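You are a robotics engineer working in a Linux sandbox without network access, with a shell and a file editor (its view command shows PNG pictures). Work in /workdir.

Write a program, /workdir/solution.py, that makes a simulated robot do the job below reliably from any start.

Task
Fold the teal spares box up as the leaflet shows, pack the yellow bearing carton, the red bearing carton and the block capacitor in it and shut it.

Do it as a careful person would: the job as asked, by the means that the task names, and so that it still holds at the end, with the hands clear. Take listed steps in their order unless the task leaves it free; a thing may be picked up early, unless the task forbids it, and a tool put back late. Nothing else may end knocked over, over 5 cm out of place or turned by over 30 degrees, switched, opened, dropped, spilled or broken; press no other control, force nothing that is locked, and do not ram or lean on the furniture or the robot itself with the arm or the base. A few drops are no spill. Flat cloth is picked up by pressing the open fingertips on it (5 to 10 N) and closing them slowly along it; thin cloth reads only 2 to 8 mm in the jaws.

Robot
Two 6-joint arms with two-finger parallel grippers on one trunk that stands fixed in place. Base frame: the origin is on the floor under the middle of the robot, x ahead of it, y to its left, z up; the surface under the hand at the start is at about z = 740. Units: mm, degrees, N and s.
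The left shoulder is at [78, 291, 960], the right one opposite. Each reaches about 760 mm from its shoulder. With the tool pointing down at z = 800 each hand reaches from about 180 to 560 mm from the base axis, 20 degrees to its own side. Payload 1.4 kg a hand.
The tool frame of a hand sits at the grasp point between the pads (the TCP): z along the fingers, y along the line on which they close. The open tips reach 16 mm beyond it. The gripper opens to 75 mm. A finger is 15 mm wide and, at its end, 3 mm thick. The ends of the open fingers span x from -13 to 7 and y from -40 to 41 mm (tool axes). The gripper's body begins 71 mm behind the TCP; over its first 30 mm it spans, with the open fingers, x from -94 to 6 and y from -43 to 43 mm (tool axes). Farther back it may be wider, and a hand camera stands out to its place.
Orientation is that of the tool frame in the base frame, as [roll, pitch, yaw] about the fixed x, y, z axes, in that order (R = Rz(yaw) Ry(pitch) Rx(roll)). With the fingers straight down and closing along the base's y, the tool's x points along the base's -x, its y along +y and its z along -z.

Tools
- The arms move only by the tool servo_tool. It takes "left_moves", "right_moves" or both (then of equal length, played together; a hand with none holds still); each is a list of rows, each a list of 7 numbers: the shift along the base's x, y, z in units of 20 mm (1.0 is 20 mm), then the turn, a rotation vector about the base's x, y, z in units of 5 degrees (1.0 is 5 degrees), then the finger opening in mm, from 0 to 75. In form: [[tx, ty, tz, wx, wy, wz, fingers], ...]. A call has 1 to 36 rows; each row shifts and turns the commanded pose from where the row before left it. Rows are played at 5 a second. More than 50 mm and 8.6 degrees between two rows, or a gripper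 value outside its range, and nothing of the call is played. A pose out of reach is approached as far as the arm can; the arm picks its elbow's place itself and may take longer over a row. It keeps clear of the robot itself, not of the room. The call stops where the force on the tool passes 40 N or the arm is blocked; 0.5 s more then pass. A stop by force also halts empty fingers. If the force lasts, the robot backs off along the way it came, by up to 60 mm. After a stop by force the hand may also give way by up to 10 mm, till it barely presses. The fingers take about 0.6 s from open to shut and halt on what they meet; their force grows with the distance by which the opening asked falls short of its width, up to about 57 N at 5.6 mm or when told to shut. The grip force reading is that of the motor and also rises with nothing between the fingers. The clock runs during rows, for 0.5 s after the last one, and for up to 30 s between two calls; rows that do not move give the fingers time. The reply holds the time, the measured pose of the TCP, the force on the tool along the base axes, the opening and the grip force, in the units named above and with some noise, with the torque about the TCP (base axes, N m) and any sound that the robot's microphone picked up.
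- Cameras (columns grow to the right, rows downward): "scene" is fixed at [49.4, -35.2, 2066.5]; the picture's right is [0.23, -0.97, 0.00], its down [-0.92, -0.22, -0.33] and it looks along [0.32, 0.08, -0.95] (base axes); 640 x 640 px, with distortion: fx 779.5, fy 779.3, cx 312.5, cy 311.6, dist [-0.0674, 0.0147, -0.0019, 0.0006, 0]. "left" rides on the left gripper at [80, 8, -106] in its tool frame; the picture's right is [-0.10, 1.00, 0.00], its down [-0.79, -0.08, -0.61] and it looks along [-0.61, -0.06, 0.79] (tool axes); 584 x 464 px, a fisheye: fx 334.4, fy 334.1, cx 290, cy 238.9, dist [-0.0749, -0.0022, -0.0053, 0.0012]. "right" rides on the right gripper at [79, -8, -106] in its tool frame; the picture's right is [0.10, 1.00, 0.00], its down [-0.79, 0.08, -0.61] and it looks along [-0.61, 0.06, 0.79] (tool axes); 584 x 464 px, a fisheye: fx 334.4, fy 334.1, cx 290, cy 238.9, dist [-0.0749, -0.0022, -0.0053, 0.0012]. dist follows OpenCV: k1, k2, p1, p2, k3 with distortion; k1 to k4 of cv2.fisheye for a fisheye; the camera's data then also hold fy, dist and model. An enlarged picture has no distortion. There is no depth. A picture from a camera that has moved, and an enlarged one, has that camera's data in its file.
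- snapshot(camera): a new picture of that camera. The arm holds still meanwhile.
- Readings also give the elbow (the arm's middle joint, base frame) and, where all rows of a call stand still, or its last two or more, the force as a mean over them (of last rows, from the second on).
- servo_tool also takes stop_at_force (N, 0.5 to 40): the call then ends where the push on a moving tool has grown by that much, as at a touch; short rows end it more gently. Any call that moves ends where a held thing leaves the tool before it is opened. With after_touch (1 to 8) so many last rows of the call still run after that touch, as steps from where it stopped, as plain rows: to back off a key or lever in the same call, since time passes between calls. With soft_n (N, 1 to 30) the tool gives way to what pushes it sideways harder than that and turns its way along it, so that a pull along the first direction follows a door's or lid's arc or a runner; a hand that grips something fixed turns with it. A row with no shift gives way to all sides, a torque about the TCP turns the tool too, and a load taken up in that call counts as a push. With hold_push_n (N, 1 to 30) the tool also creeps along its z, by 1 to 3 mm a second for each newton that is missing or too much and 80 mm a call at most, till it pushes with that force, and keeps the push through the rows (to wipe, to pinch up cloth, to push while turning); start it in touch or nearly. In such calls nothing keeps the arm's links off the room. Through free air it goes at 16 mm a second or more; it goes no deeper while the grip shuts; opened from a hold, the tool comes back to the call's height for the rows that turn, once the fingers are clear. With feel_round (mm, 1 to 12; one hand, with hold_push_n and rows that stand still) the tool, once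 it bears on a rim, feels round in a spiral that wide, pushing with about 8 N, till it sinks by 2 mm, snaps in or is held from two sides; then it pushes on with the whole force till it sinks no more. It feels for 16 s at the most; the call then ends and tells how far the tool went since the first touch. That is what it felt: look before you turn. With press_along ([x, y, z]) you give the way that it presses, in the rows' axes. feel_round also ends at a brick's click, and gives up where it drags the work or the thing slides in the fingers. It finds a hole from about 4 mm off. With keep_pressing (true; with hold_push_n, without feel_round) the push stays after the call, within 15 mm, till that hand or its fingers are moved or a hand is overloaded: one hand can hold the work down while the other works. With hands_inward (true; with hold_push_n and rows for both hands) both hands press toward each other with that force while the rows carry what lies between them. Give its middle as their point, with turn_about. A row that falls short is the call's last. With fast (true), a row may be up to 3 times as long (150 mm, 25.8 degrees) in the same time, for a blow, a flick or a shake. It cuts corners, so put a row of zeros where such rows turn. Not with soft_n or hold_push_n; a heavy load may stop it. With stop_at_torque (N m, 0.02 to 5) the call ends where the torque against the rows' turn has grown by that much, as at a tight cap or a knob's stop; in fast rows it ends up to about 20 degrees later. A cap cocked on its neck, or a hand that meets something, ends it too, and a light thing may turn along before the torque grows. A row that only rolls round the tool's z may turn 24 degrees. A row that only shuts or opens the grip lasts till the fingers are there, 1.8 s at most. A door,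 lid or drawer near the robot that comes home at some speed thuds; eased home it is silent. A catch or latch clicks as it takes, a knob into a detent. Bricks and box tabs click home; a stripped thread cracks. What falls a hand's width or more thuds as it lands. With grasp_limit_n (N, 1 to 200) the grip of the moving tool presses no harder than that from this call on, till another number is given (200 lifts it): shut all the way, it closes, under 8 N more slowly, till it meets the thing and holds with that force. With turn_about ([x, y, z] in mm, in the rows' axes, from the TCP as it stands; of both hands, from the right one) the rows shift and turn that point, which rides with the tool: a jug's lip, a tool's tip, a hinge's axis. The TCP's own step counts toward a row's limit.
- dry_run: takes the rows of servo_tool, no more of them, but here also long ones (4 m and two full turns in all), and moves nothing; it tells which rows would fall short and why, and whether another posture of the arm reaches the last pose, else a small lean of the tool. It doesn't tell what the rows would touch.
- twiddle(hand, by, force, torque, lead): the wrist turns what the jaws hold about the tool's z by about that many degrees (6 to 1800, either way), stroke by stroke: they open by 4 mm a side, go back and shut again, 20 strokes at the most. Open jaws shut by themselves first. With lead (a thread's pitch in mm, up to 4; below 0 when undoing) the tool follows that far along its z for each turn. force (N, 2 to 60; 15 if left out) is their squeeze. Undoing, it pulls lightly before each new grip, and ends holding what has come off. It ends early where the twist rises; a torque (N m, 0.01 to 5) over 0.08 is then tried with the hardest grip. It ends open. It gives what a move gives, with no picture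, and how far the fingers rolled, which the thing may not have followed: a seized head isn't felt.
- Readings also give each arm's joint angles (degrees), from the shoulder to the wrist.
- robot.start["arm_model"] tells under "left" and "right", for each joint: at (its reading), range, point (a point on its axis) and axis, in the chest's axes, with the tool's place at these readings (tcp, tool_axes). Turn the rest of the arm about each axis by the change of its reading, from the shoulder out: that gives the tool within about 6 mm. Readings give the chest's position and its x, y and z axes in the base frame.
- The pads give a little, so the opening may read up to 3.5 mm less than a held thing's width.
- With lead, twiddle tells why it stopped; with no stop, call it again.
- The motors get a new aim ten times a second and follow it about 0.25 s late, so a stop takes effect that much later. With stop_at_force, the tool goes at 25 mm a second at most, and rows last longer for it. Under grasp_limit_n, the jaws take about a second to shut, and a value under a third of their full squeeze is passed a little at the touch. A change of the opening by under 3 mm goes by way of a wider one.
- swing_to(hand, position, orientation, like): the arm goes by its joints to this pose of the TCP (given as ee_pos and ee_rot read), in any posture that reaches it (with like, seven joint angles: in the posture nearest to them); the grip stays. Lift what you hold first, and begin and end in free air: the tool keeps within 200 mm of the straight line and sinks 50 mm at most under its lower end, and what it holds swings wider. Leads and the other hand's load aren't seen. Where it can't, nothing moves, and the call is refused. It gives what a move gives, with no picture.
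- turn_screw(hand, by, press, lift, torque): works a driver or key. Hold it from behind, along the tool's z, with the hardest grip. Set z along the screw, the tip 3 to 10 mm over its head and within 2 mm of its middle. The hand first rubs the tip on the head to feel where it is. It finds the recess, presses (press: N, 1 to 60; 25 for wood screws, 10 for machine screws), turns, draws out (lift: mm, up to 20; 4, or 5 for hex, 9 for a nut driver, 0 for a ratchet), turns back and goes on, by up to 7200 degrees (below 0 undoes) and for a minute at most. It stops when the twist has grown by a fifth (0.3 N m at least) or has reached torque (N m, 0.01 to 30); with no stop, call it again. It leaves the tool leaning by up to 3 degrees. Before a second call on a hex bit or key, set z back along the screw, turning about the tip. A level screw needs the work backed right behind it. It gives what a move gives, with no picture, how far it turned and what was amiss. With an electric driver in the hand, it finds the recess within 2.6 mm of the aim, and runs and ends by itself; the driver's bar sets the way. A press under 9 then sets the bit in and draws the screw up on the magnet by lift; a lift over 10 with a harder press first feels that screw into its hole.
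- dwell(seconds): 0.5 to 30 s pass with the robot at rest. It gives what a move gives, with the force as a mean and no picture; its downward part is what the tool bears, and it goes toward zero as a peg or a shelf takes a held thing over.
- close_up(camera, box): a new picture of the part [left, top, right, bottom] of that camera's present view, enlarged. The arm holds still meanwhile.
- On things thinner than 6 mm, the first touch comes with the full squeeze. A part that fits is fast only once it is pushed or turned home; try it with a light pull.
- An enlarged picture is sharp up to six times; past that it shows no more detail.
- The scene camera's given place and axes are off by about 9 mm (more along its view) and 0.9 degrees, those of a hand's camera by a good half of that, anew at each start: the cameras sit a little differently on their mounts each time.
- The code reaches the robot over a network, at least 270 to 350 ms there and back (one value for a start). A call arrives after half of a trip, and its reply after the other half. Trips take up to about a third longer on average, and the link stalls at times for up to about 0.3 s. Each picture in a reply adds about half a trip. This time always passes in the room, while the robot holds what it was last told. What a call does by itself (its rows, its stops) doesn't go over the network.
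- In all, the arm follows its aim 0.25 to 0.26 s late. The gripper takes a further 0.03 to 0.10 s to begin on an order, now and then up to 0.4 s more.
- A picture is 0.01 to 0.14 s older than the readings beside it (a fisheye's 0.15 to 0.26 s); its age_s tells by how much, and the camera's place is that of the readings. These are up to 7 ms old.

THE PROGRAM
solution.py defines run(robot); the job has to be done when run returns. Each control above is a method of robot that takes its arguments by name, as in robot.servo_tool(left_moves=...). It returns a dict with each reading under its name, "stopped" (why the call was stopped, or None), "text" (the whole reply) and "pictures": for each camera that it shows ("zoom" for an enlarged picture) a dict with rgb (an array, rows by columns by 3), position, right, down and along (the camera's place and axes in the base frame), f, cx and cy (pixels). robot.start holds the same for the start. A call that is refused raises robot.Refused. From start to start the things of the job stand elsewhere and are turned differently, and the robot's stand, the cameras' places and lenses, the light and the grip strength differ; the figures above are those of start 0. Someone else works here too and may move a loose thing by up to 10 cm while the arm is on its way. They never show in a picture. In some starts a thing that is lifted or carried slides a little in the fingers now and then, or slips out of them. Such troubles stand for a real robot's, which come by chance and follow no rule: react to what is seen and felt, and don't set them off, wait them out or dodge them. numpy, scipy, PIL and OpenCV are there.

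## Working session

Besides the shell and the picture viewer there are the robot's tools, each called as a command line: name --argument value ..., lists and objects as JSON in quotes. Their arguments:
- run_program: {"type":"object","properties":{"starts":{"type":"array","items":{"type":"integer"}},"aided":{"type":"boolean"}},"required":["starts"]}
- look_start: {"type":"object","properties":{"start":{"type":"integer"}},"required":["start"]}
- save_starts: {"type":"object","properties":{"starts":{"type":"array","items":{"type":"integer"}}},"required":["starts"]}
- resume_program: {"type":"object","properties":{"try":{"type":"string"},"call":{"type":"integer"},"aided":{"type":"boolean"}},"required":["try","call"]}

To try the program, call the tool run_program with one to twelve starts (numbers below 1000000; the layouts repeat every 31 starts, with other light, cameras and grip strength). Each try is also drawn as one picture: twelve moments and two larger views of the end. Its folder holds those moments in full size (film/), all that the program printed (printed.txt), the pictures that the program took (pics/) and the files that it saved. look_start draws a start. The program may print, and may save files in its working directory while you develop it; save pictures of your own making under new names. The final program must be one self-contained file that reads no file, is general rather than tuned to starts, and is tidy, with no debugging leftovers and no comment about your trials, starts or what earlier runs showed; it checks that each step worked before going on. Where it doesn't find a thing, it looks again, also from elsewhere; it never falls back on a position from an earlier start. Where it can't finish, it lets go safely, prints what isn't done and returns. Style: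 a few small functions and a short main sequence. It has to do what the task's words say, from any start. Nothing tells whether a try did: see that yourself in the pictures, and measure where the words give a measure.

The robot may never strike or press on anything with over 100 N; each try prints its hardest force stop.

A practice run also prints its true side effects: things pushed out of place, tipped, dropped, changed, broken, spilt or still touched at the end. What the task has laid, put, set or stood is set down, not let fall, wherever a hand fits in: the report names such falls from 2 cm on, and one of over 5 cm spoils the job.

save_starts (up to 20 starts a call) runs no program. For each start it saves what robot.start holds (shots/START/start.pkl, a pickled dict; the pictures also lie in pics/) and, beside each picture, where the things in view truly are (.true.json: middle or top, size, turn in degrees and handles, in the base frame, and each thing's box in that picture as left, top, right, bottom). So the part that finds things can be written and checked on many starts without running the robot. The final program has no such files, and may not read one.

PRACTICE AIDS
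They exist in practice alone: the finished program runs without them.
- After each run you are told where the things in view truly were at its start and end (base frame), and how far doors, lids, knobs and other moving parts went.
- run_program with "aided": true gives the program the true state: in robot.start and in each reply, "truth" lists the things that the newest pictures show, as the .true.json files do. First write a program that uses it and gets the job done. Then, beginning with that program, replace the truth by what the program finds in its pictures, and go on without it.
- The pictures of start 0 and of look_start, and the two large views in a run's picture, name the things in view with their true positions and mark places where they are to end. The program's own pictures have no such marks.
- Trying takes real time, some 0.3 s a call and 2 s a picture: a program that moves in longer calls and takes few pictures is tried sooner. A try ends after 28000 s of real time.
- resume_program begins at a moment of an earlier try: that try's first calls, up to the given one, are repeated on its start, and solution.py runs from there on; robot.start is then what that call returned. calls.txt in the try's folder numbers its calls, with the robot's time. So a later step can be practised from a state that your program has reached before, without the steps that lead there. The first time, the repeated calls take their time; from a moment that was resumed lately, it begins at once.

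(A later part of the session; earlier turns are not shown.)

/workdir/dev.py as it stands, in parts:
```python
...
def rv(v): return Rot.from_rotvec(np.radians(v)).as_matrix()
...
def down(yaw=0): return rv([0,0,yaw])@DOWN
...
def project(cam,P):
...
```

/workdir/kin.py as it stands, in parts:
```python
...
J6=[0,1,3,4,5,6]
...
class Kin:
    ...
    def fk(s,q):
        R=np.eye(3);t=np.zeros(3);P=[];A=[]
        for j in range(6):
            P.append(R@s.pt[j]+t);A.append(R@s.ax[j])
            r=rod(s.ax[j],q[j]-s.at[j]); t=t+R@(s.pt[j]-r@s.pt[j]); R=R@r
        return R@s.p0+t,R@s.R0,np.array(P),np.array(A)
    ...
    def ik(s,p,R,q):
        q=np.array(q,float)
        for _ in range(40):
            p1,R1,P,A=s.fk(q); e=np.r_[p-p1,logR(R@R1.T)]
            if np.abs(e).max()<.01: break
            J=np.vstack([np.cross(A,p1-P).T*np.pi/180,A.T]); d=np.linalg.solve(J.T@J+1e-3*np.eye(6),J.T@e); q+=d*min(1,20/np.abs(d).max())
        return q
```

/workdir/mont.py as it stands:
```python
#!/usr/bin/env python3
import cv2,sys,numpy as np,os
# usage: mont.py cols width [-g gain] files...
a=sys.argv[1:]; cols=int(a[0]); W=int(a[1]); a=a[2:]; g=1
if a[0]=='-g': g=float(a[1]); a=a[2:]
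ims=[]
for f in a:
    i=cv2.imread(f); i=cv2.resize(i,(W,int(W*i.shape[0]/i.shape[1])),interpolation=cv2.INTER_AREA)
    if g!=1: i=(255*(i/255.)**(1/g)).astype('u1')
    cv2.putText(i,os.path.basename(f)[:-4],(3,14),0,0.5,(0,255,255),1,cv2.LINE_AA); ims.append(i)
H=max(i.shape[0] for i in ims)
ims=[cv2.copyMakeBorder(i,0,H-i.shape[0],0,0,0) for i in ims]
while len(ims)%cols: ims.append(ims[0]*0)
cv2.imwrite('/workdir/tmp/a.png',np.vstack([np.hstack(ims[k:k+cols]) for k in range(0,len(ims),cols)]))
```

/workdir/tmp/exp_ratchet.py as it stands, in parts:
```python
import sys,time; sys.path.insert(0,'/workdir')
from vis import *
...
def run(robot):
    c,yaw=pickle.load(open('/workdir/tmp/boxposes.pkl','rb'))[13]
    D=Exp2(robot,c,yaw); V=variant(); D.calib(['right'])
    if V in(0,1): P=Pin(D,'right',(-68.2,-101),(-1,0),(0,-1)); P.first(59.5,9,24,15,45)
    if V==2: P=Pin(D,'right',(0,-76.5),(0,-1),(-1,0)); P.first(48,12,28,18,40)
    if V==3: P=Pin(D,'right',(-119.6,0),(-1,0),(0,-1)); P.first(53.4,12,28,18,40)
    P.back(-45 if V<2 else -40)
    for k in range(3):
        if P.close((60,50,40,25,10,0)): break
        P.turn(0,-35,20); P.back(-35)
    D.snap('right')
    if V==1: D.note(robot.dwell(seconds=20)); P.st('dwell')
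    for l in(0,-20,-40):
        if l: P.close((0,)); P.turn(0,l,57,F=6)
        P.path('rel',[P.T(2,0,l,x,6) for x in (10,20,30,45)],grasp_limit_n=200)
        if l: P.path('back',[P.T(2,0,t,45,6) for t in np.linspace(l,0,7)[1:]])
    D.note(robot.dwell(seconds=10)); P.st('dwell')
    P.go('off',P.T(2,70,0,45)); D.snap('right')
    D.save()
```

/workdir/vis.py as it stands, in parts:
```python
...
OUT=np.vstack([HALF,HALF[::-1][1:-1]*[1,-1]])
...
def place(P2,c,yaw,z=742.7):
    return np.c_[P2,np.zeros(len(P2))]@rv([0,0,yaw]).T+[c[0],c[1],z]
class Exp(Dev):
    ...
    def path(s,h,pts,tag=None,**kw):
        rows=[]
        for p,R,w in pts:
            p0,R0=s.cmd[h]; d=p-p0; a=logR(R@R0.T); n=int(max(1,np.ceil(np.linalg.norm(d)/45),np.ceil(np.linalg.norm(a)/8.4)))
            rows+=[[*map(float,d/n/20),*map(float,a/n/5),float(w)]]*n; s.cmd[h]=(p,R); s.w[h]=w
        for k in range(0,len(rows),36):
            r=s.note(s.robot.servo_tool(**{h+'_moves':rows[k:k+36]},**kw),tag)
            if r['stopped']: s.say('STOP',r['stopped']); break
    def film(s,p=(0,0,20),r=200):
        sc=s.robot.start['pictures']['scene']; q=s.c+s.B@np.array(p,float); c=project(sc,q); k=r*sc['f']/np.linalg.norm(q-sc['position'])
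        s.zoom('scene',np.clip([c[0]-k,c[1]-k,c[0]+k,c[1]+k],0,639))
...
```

```bash
cd /workdir
cat > tmp/lay.py <<'E'
import pickle,json,glob,numpy as np,cv2,sys
sys.path.insert(0,'/workdir')
from vis import *
B=pickle.load(open('/workdir/tmp/boxposes.pkl','rb'))
ims=[]
for s in range(31):
    st=pickle.load(open(f'/workdir/shots/{s}/start.pkl','rb')); cam=st['pictures']['scene']
    n=210; k=5.
    X,Y=np.meshgrid(np.linspace(900,50,170),np.linspace(550,-650,240),indexing='ij')
    uv=project(cam,np.stack([X,Y,X*0+740],-1)).astype('f4')
    im=cv2.remap(cam['rgb'],uv[...,0],uv[...,1],cv2.INTER_LINEAR)[:,:,::-1].copy()
    P=lambda p:(int((550-p[1])/5),int((900-p[0])/5))
    c,y=B[s]; cv2.polylines(im,[np.array([P(p) for p in place(OUT,c,y)])],1,(255,255,0))
    for f in glob.glob(f'/workdir/shots/{s}/pics/*.true.json'):
        for t in json.load(open(f))['things']:
            if 'carton' in t['name'] or t['name']=='block capacitor': cv2.circle(im,P(t['centre']),5,(0,0,255) if 'carton' in t['name'] else (255,0,255),1)
    cv2.rectangle(im,P((525,235)),P((275,-235)),(0,255,0))
    cv2.putText(im,str(s),(3,14),0,.5,(0,255,255),1); ims.append(im)
ims+=[ims[0]*0]*5
cv2.imwrite('/workdir/tmp/a.png',np.vstack([np.hstack(ims[k:k+6]) for k in range(0,36,6)]))
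E
python3 tmp/lay.py
```

```text
(no output)
```

View /workdir/tmp/a.png

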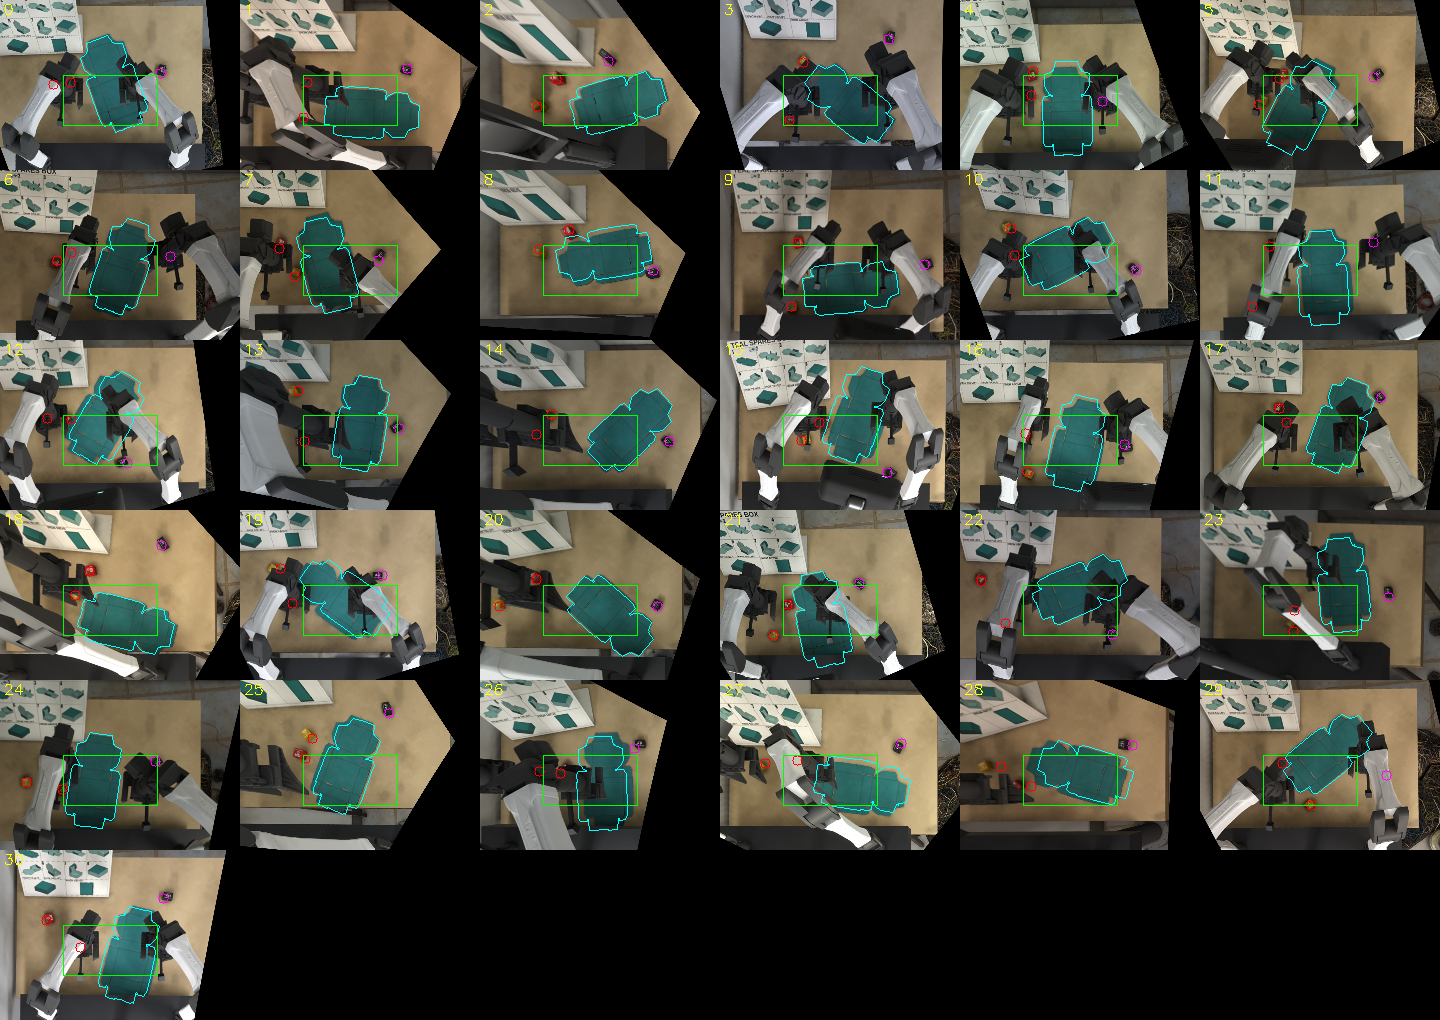

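```bash
cd /workdir && cat > tmp/reach.py <<'E'
import pickle,sys
sys.path.insert(0,'/workdir')
from vis import *
st=pickle.load(open('/workdir/shots/0/start.pkl','rb'))
K=Kin(st,'right'); q0=np.array(st['right_joint angles'])[J6]
p,R,P,A=K.fk(q0); print(P,A,p,K.rng)
print('tool frame joint pts',(P-p)@R)
for lean in(-45,-30,-20,0,20,30,45):
  for cam in (0,180,90):
    ok=[]; q=q0.copy()
    for r in range(100,800,10):
        Rt=rv([0,lean,0])@down(cam); pt=np.array([78+r,-291,742.])-Rt@[0,0,16]
        qq=K.ik(pt,Rt,[0,20,80,40,90,cam if cam<180 else 179]); p1,R1=K.fk(qq)[:2]
        m=np.minimum(qq-K.rng[:,0],K.rng[:,1]-qq)[:5]
        if np.linalg.norm(p1-pt)<1 and m.min()>2 and abs(qq[2]-90)<75: ok.append(r)
    print('lean(top away)',lean,'cam',cam,(min(ok),max(ok)) if ok else None)
for s in range(0,31,5):
    st=pickle.load(open(f'/workdir/shots/{s}/start.pkl','rb')); print(s,st['chest position'],np.array(st['arm_model']['right']['point'][0]))
E
python3 tmp/reach.py
```

```text
[[  60.  -300.   919.1]
 [  76.8 -289.1  960. ]
 [ 148.9 -242.4 1209.6]
 [ 360.3 -105.7 1193.1]
 [ 393.8  -84.  1119.5]
 [ 361.1 -105.5 1083.8]] [[ 0.   0.   1. ]
 [-0.5  0.8  0. ]
 [-0.5  0.8 -0. ]
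 [-0.5  0.8 -0. ]
 [-0.8 -0.5 -0. ]
 [ 0.  -0.  -1. ]] [ 318.4 -105.9  952.5] [[-148.  173.]
 [ -88.  118.]
 [   2.  175.]
 [ -88.   88.]
 [   2.  178.]
 [-118.  118.]]
tool frame joint pts [[ 259.  -193.6   31.3]
 [ 241.8 -182.8   -9.5]
 [ 167.2 -136.8 -258.4]
 [ -44.2   -0.4 -240.2]
 [ -77.1   21.4 -166.3]
 [ -44.    -0.  -130.9]]
lean(top away) -45 cam 0 (290, 660)
lean(top away) -45 cam 180 (330, 720)
lean(top away) -45 cam 90 (300, 690)
lean(top away) -30 cam 0 (220, 600)
lean(top away) -30 cam 180 (300, 680)
lean(top away) -30 cam 90 (250, 640)
lean(top away) -20 cam 0 (180, 560)
lean(top away) -20 cam 180 (260, 640)
lean(top away) -20 cam 90 (210, 600)
lean(top away) 0 cam 0 (100, 470)
lean(top away) 0 cam 180 (170, 560)
lean(top away) 0 cam 90 (120, 510)
lean(top away) 20 cam 0 (100, 370)
lean(top away) 20 cam 180 (100, 450)
lean(top away) 20 cam 90 (100, 390)
lean(top away) 30 cam 0 (100, 320)
lean(top away) 30 cam 180 (100, 380)
lean(top away) 30 cam 90 (100, 350)
lean(top away) 45 cam 0 (100, 240)
lean(top away) 45 cam 180 (100, 280)
lean(top away) 45 cam 90 (100, 260)
0 [-0.0, -0.1, 960.0] [  60.  -300.   -40.9]
5 [-0.0, -0.0, 960.0] [  60.  -300.   -40.9]
10 [0.0, -0.0, 960.0] [  60.  -300.   -40.9]
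15 [-0.1, 0.1, 959.9] [  60.  -300.   -40.9]
20 [-0.0, -0.1, 959.9] [  60.  -300.   -40.9]
25 [-0.0, 0.1, 960.0] [  60.  -300.   -40.9]
30 [0.2, -0.2, 959.9] [  60.  -300.   -40.9]
```

```bash
cd /workdir && ls runs/018_start44/pics runs/018_start44/film runs/014_start13/pics | grep png | tr '\n' ' '; ./mont.py 3 520 -g 1.3 runs/018_start44/pics/0{28,31}_zoom.png runs/014_start13/pics/0{20,32}_right.png runs/018_start44/pics/012_right.png $(ls runs/018_start44/film/*.png | tail -1)
```

```text
000_left.png 000_right.png 000_scene.png 002_zoom.png 003_right.png 007_right.png 025_right.png 041_right.png 00_0s.png 01_7s.png 02_14s.png 03_14s.png 04_21s.png 05_27s.png 06_34s.png 07_40s.png 08_46s.png 09_46s.png 10_60s.png 11_60s.png 000_left.png 000_right.png 000_scene.png 002_zoom.png 003_left.png 006_zoom.png 007_right.png 014_right.png 035_zoom.png 039_zoom.png [ WARN:0@0.017] global loadsave.cpp:275 findDecoder imread_('runs/018_start44/pics/028_zoom.png'): can't open/read file: check file path/integrity
Traceback (most recent call last):
  File "/workdir/./mont.py", line 8, in <module>
    i=cv2.imread(f); i=cv2.resize(i,(W,int(W*i.shape[0]/i.shape[1])),interpolation=cv2.INTER_AREA)
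                                             ^^^^^^^
AttributeError: 'NoneType' object has no attribute 'shape'
```

View /workdir/tmp/a.png

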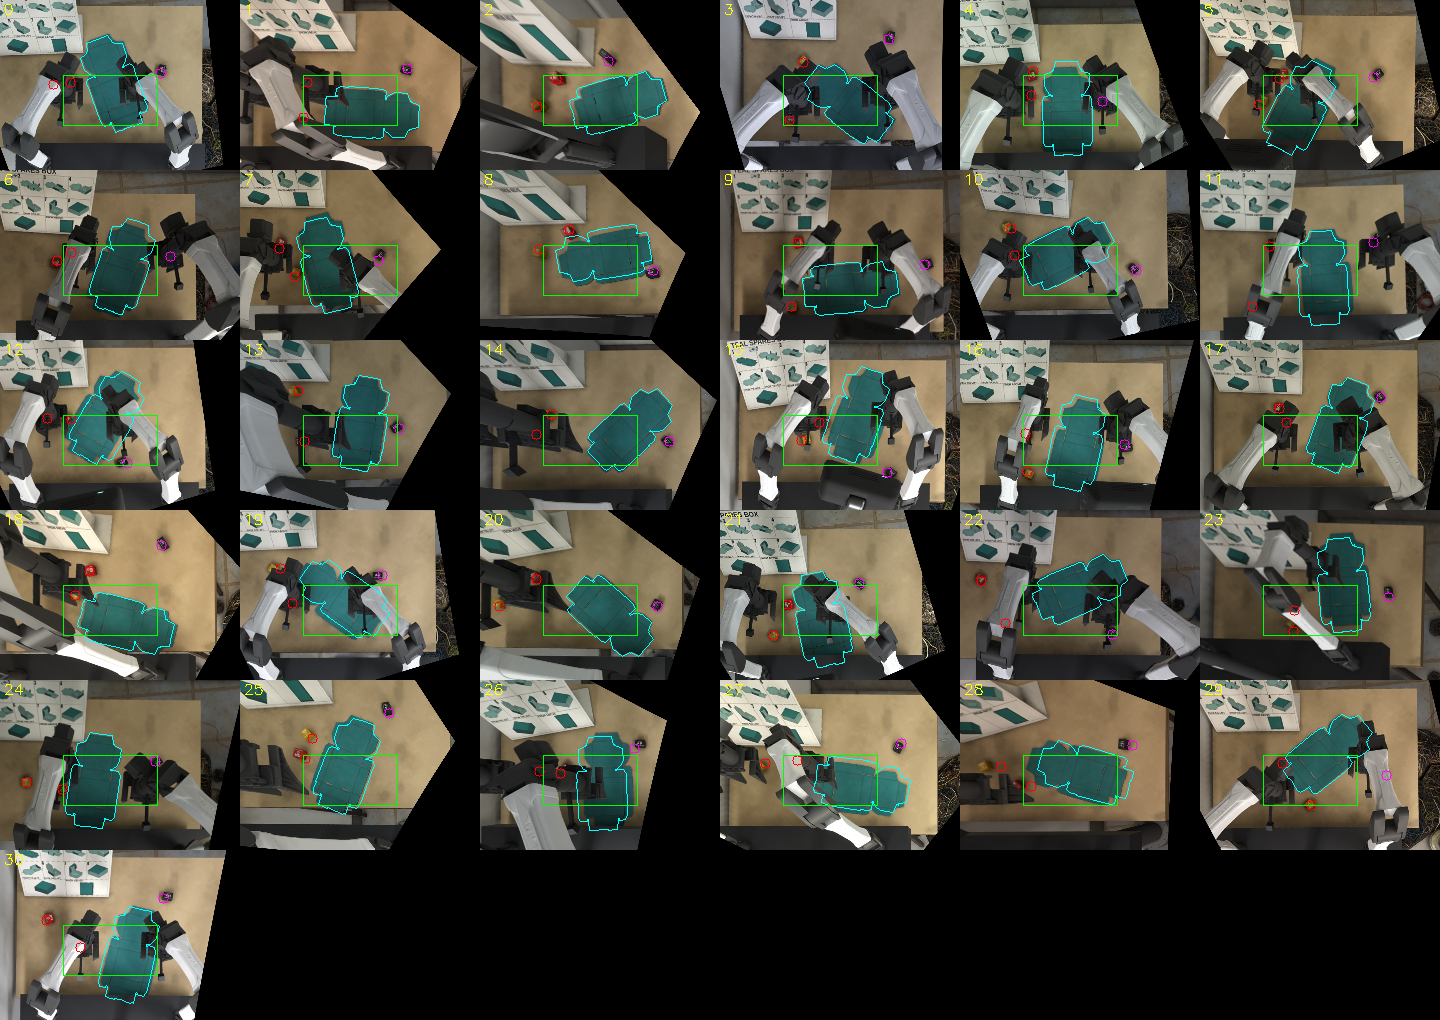

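```bash
cd /workdir && ./mont.py 3 520 -g 1.3 runs/018_start44/pics/0{35,39}_zoom.png runs/014_start13/pics/0{25,41}_right.png runs/018_start44/pics/014_right.png runs/018_start44/film/11_60s.png
```

```text
(no output)
```

View /workdir/tmp/a.png

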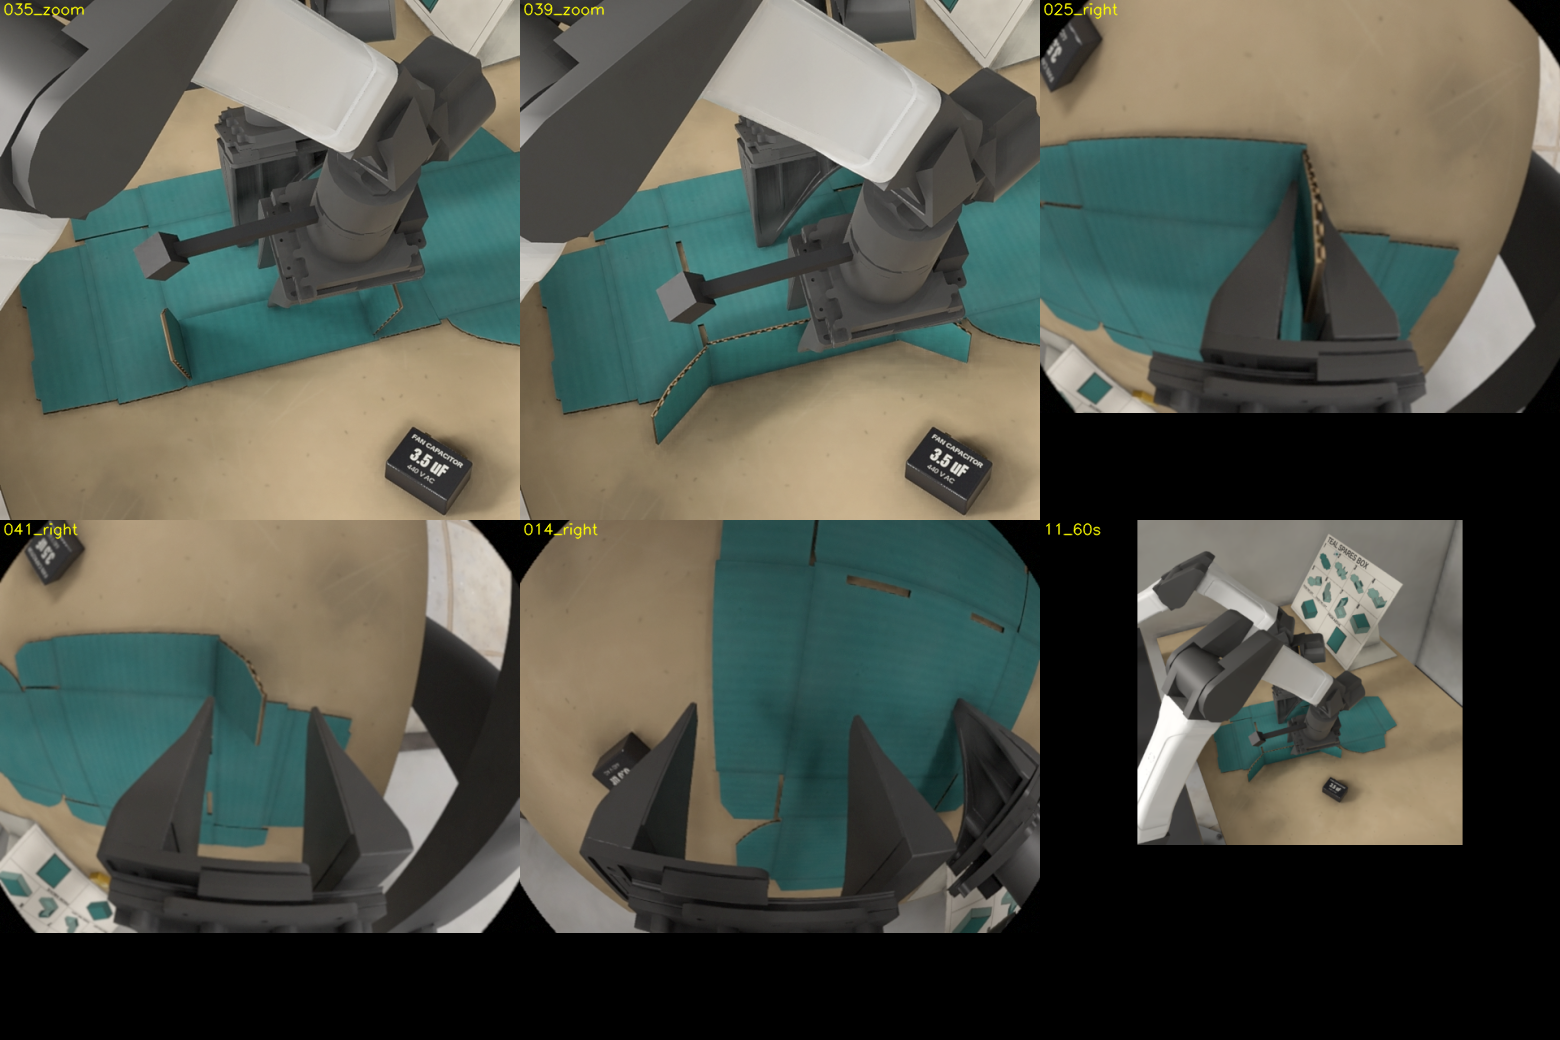

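```bash
cd /workdir; ls; cat dev.py kin.py
```

```text
__pycache__
dev.py
kin.py
mont.py
pics
pin.py
runs
shots
solution.py
start0
tmp
vis.py
import numpy as np, cv2, pickle
from scipy.spatial.transform import Rotation as Rot
np.set_printoptions(precision=1,suppress=True,linewidth=200)
def rv(v): return Rot.from_rotvec(np.radians(v)).as_matrix()
def logR(R): return np.degrees(Rot.from_matrix(R).as_rotvec())
def eul(e): return Rot.from_euler('xyz',e,degrees=True).as_matrix()
DOWN=np.diag([-1.,1,-1])
def down(yaw=0): return rv([0,0,yaw])@DOWN
class Dev:
    def __init__(s,robot):
        s.robot=robot; s.r=robot.start; s.log=[]
        s.cmd={h:s.meas(h) for h in('left','right')}
        s.w={h:min(75,s.r[h+'_width']) for h in('left','right')}
    def meas(s,h): return np.array(s.r[h+'_ee_pos']),eul(s.r[h+'_ee_rot'])
    def note(s,r,tag=None):
        s.r=dict(s.r,**r)
        if r.get('stopped') and 'measured one' in r['stopped']: s.cmd={h:s.meas(h) for h in s.cmd}
        s.log.append(dict({k:v for k,v in r.items() if k not in('text','pictures')},cmd=dict(s.cmd),tag=tag,pics={c:{k:v for k,v in p.items() if k!='rgb'} for c,p in r['pictures'].items()}))
        return r
    def go(s,tag=None,step=25,turn=6,n=None,hold=0,**kw):
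        t={h:kw.pop(h) for h in('left','right') if h in kw}
        d={}
        for h,(p,R,w) in t.items():
            p0,R0=s.cmd[h]
            p=p0 if p is None else np.array(p,float); R=R0 if R is None else R
            if w is not None: s.w[h]=w
            d[h]=(p-p0,logR(R@R0.T)); s.cmd[h]=(p,R)
        if n is None: n=int(max(1,max(max(np.ceil(np.linalg.norm(a)/step),np.ceil(np.linalg.norm(b)/turn)) for a,b in d.values())))
        left=n
        while left>0:
            k=min(left,36-hold); left-=k
            rows={h+'_moves':[[*map(float,a/n/20),*map(float,b/n/5),float(s.w[h])]]*k+[[0,0,0,0,0,0,float(s.w[h])]]*(hold if not left else 0) for h,(a,b) in d.items()}
            r=s.note(s.robot.servo_tool(**rows,**kw),tag)
            if r['stopped']: break
        return r
    def show(s,h,tag=''):
        p,R=s.meas(h)
        print(tag,h[0],'t',s.r['time'],'p',p,'e',p-s.cmd[h][0],'er',logR(R@s.cmd[h][1].T),'F',np.array(s.r[h+'_ft_force']),'w',s.r[h+'_width'])
    def snap(s,c,tag=None): return s.note(s.robot.snapshot(camera=c),tag)['pictures'][c]
    def zoom(s,c,box,tag=None): return s.note(s.robot.close_up(camera=c,box=[int(b) for b in box]),tag)['pictures']['zoom']
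    def save(s): pickle.dump(s.log,open('log.pkl','wb'))
def project(cam,P):
    q=np.asarray(P,float)-cam['position']
    x,y,z=q@cam['right'],q@cam['down'],q@cam['along']
    if cam.get('model')=='fisheye':
        r=np.hypot(x,y)+1e-9; t=np.arctan2(r,z); k=cam['dist']; t2=t*t
        g=t*(1+t2*(k[0]+t2*(k[1]+t2*(k[2]+t2*k[3]))))/r; a,b=x*g,y*g
    else:
        a,b=x/z,y/z
        if 'dist' in cam:
            k1,k2,p1,p2,k3=cam['dist']; r2=a*a+b*b; g=1+r2*(k1+r2*(k2+r2*k3))
            a,b=a*g+2*p1*a*b+p2*(r2+2*a*a),b*g+p1*(r2+2*b*b)+2*p2*a*b
    return np.stack([cam['cx']+cam['f']*a,cam['cy']+cam.get('fy',cam['f'])*b],-1)
from dev import *
J6=[0,1,3,4,5,6]
def rod(a,deg):
    t=np.radians(deg); K=np.array([[0,-a[2],a[1]],[a[2],0,-a[0]],[-a[1],a[0],0]]); return np.eye(3)+np.sin(t)*K+(1-np.cos(t))*K@K
class Kin:
    def __init__(s,start,h):
        m=start['arm_model'][h]; s.at=np.array(m['at'])[J6]; s.pt=np.array(m['point'])[J6]+[0,0,960]; s.ax=np.array(m['axis'])[J6]; s.ax/=np.linalg.norm(s.ax,axis=1)[:,None]
        s.R0=Rot.from_matrix(np.array(m['tool_axes']).T).as_matrix(); s.p0=np.array(m['tcp'])+[0,0,960]; s.rng=np.array(m['range'])[J6]
    def fk(s,q):
        R=np.eye(3);t=np.zeros(3);P=[];A=[]
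        for j in range(6):
            P.append(R@s.pt[j]+t);A.append(R@s.ax[j])
            r=rod(s.ax[j],q[j]-s.at[j]); t=t+R@(s.pt[j]-r@s.pt[j]); R=R@r
        return R@s.p0+t,R@s.R0,np.array(P),np.array(A)
    def jac(s,q,pt=(0,0,0)):
        p,R,P,A=s.fk(q); return np.vstack([np.cross(A,p+R@np.array(pt,float)-P).T*np.pi/180,A.T])
    def ik(s,p,R,q):
        q=np.array(q,float)
        for _ in range(40):
            p1,R1,P,A=s.fk(q); e=np.r_[p-p1,logR(R@R1.T)]
            if np.abs(e).max()<.01: break
            J=np.vstack([np.cross(A,p1-P).T*np.pi/180,A.T]); d=np.linalg.solve(J.T@J+1e-3*np.eye(6),J.T@e); q+=d*min(1,20/np.abs(d).max())
        return q
```

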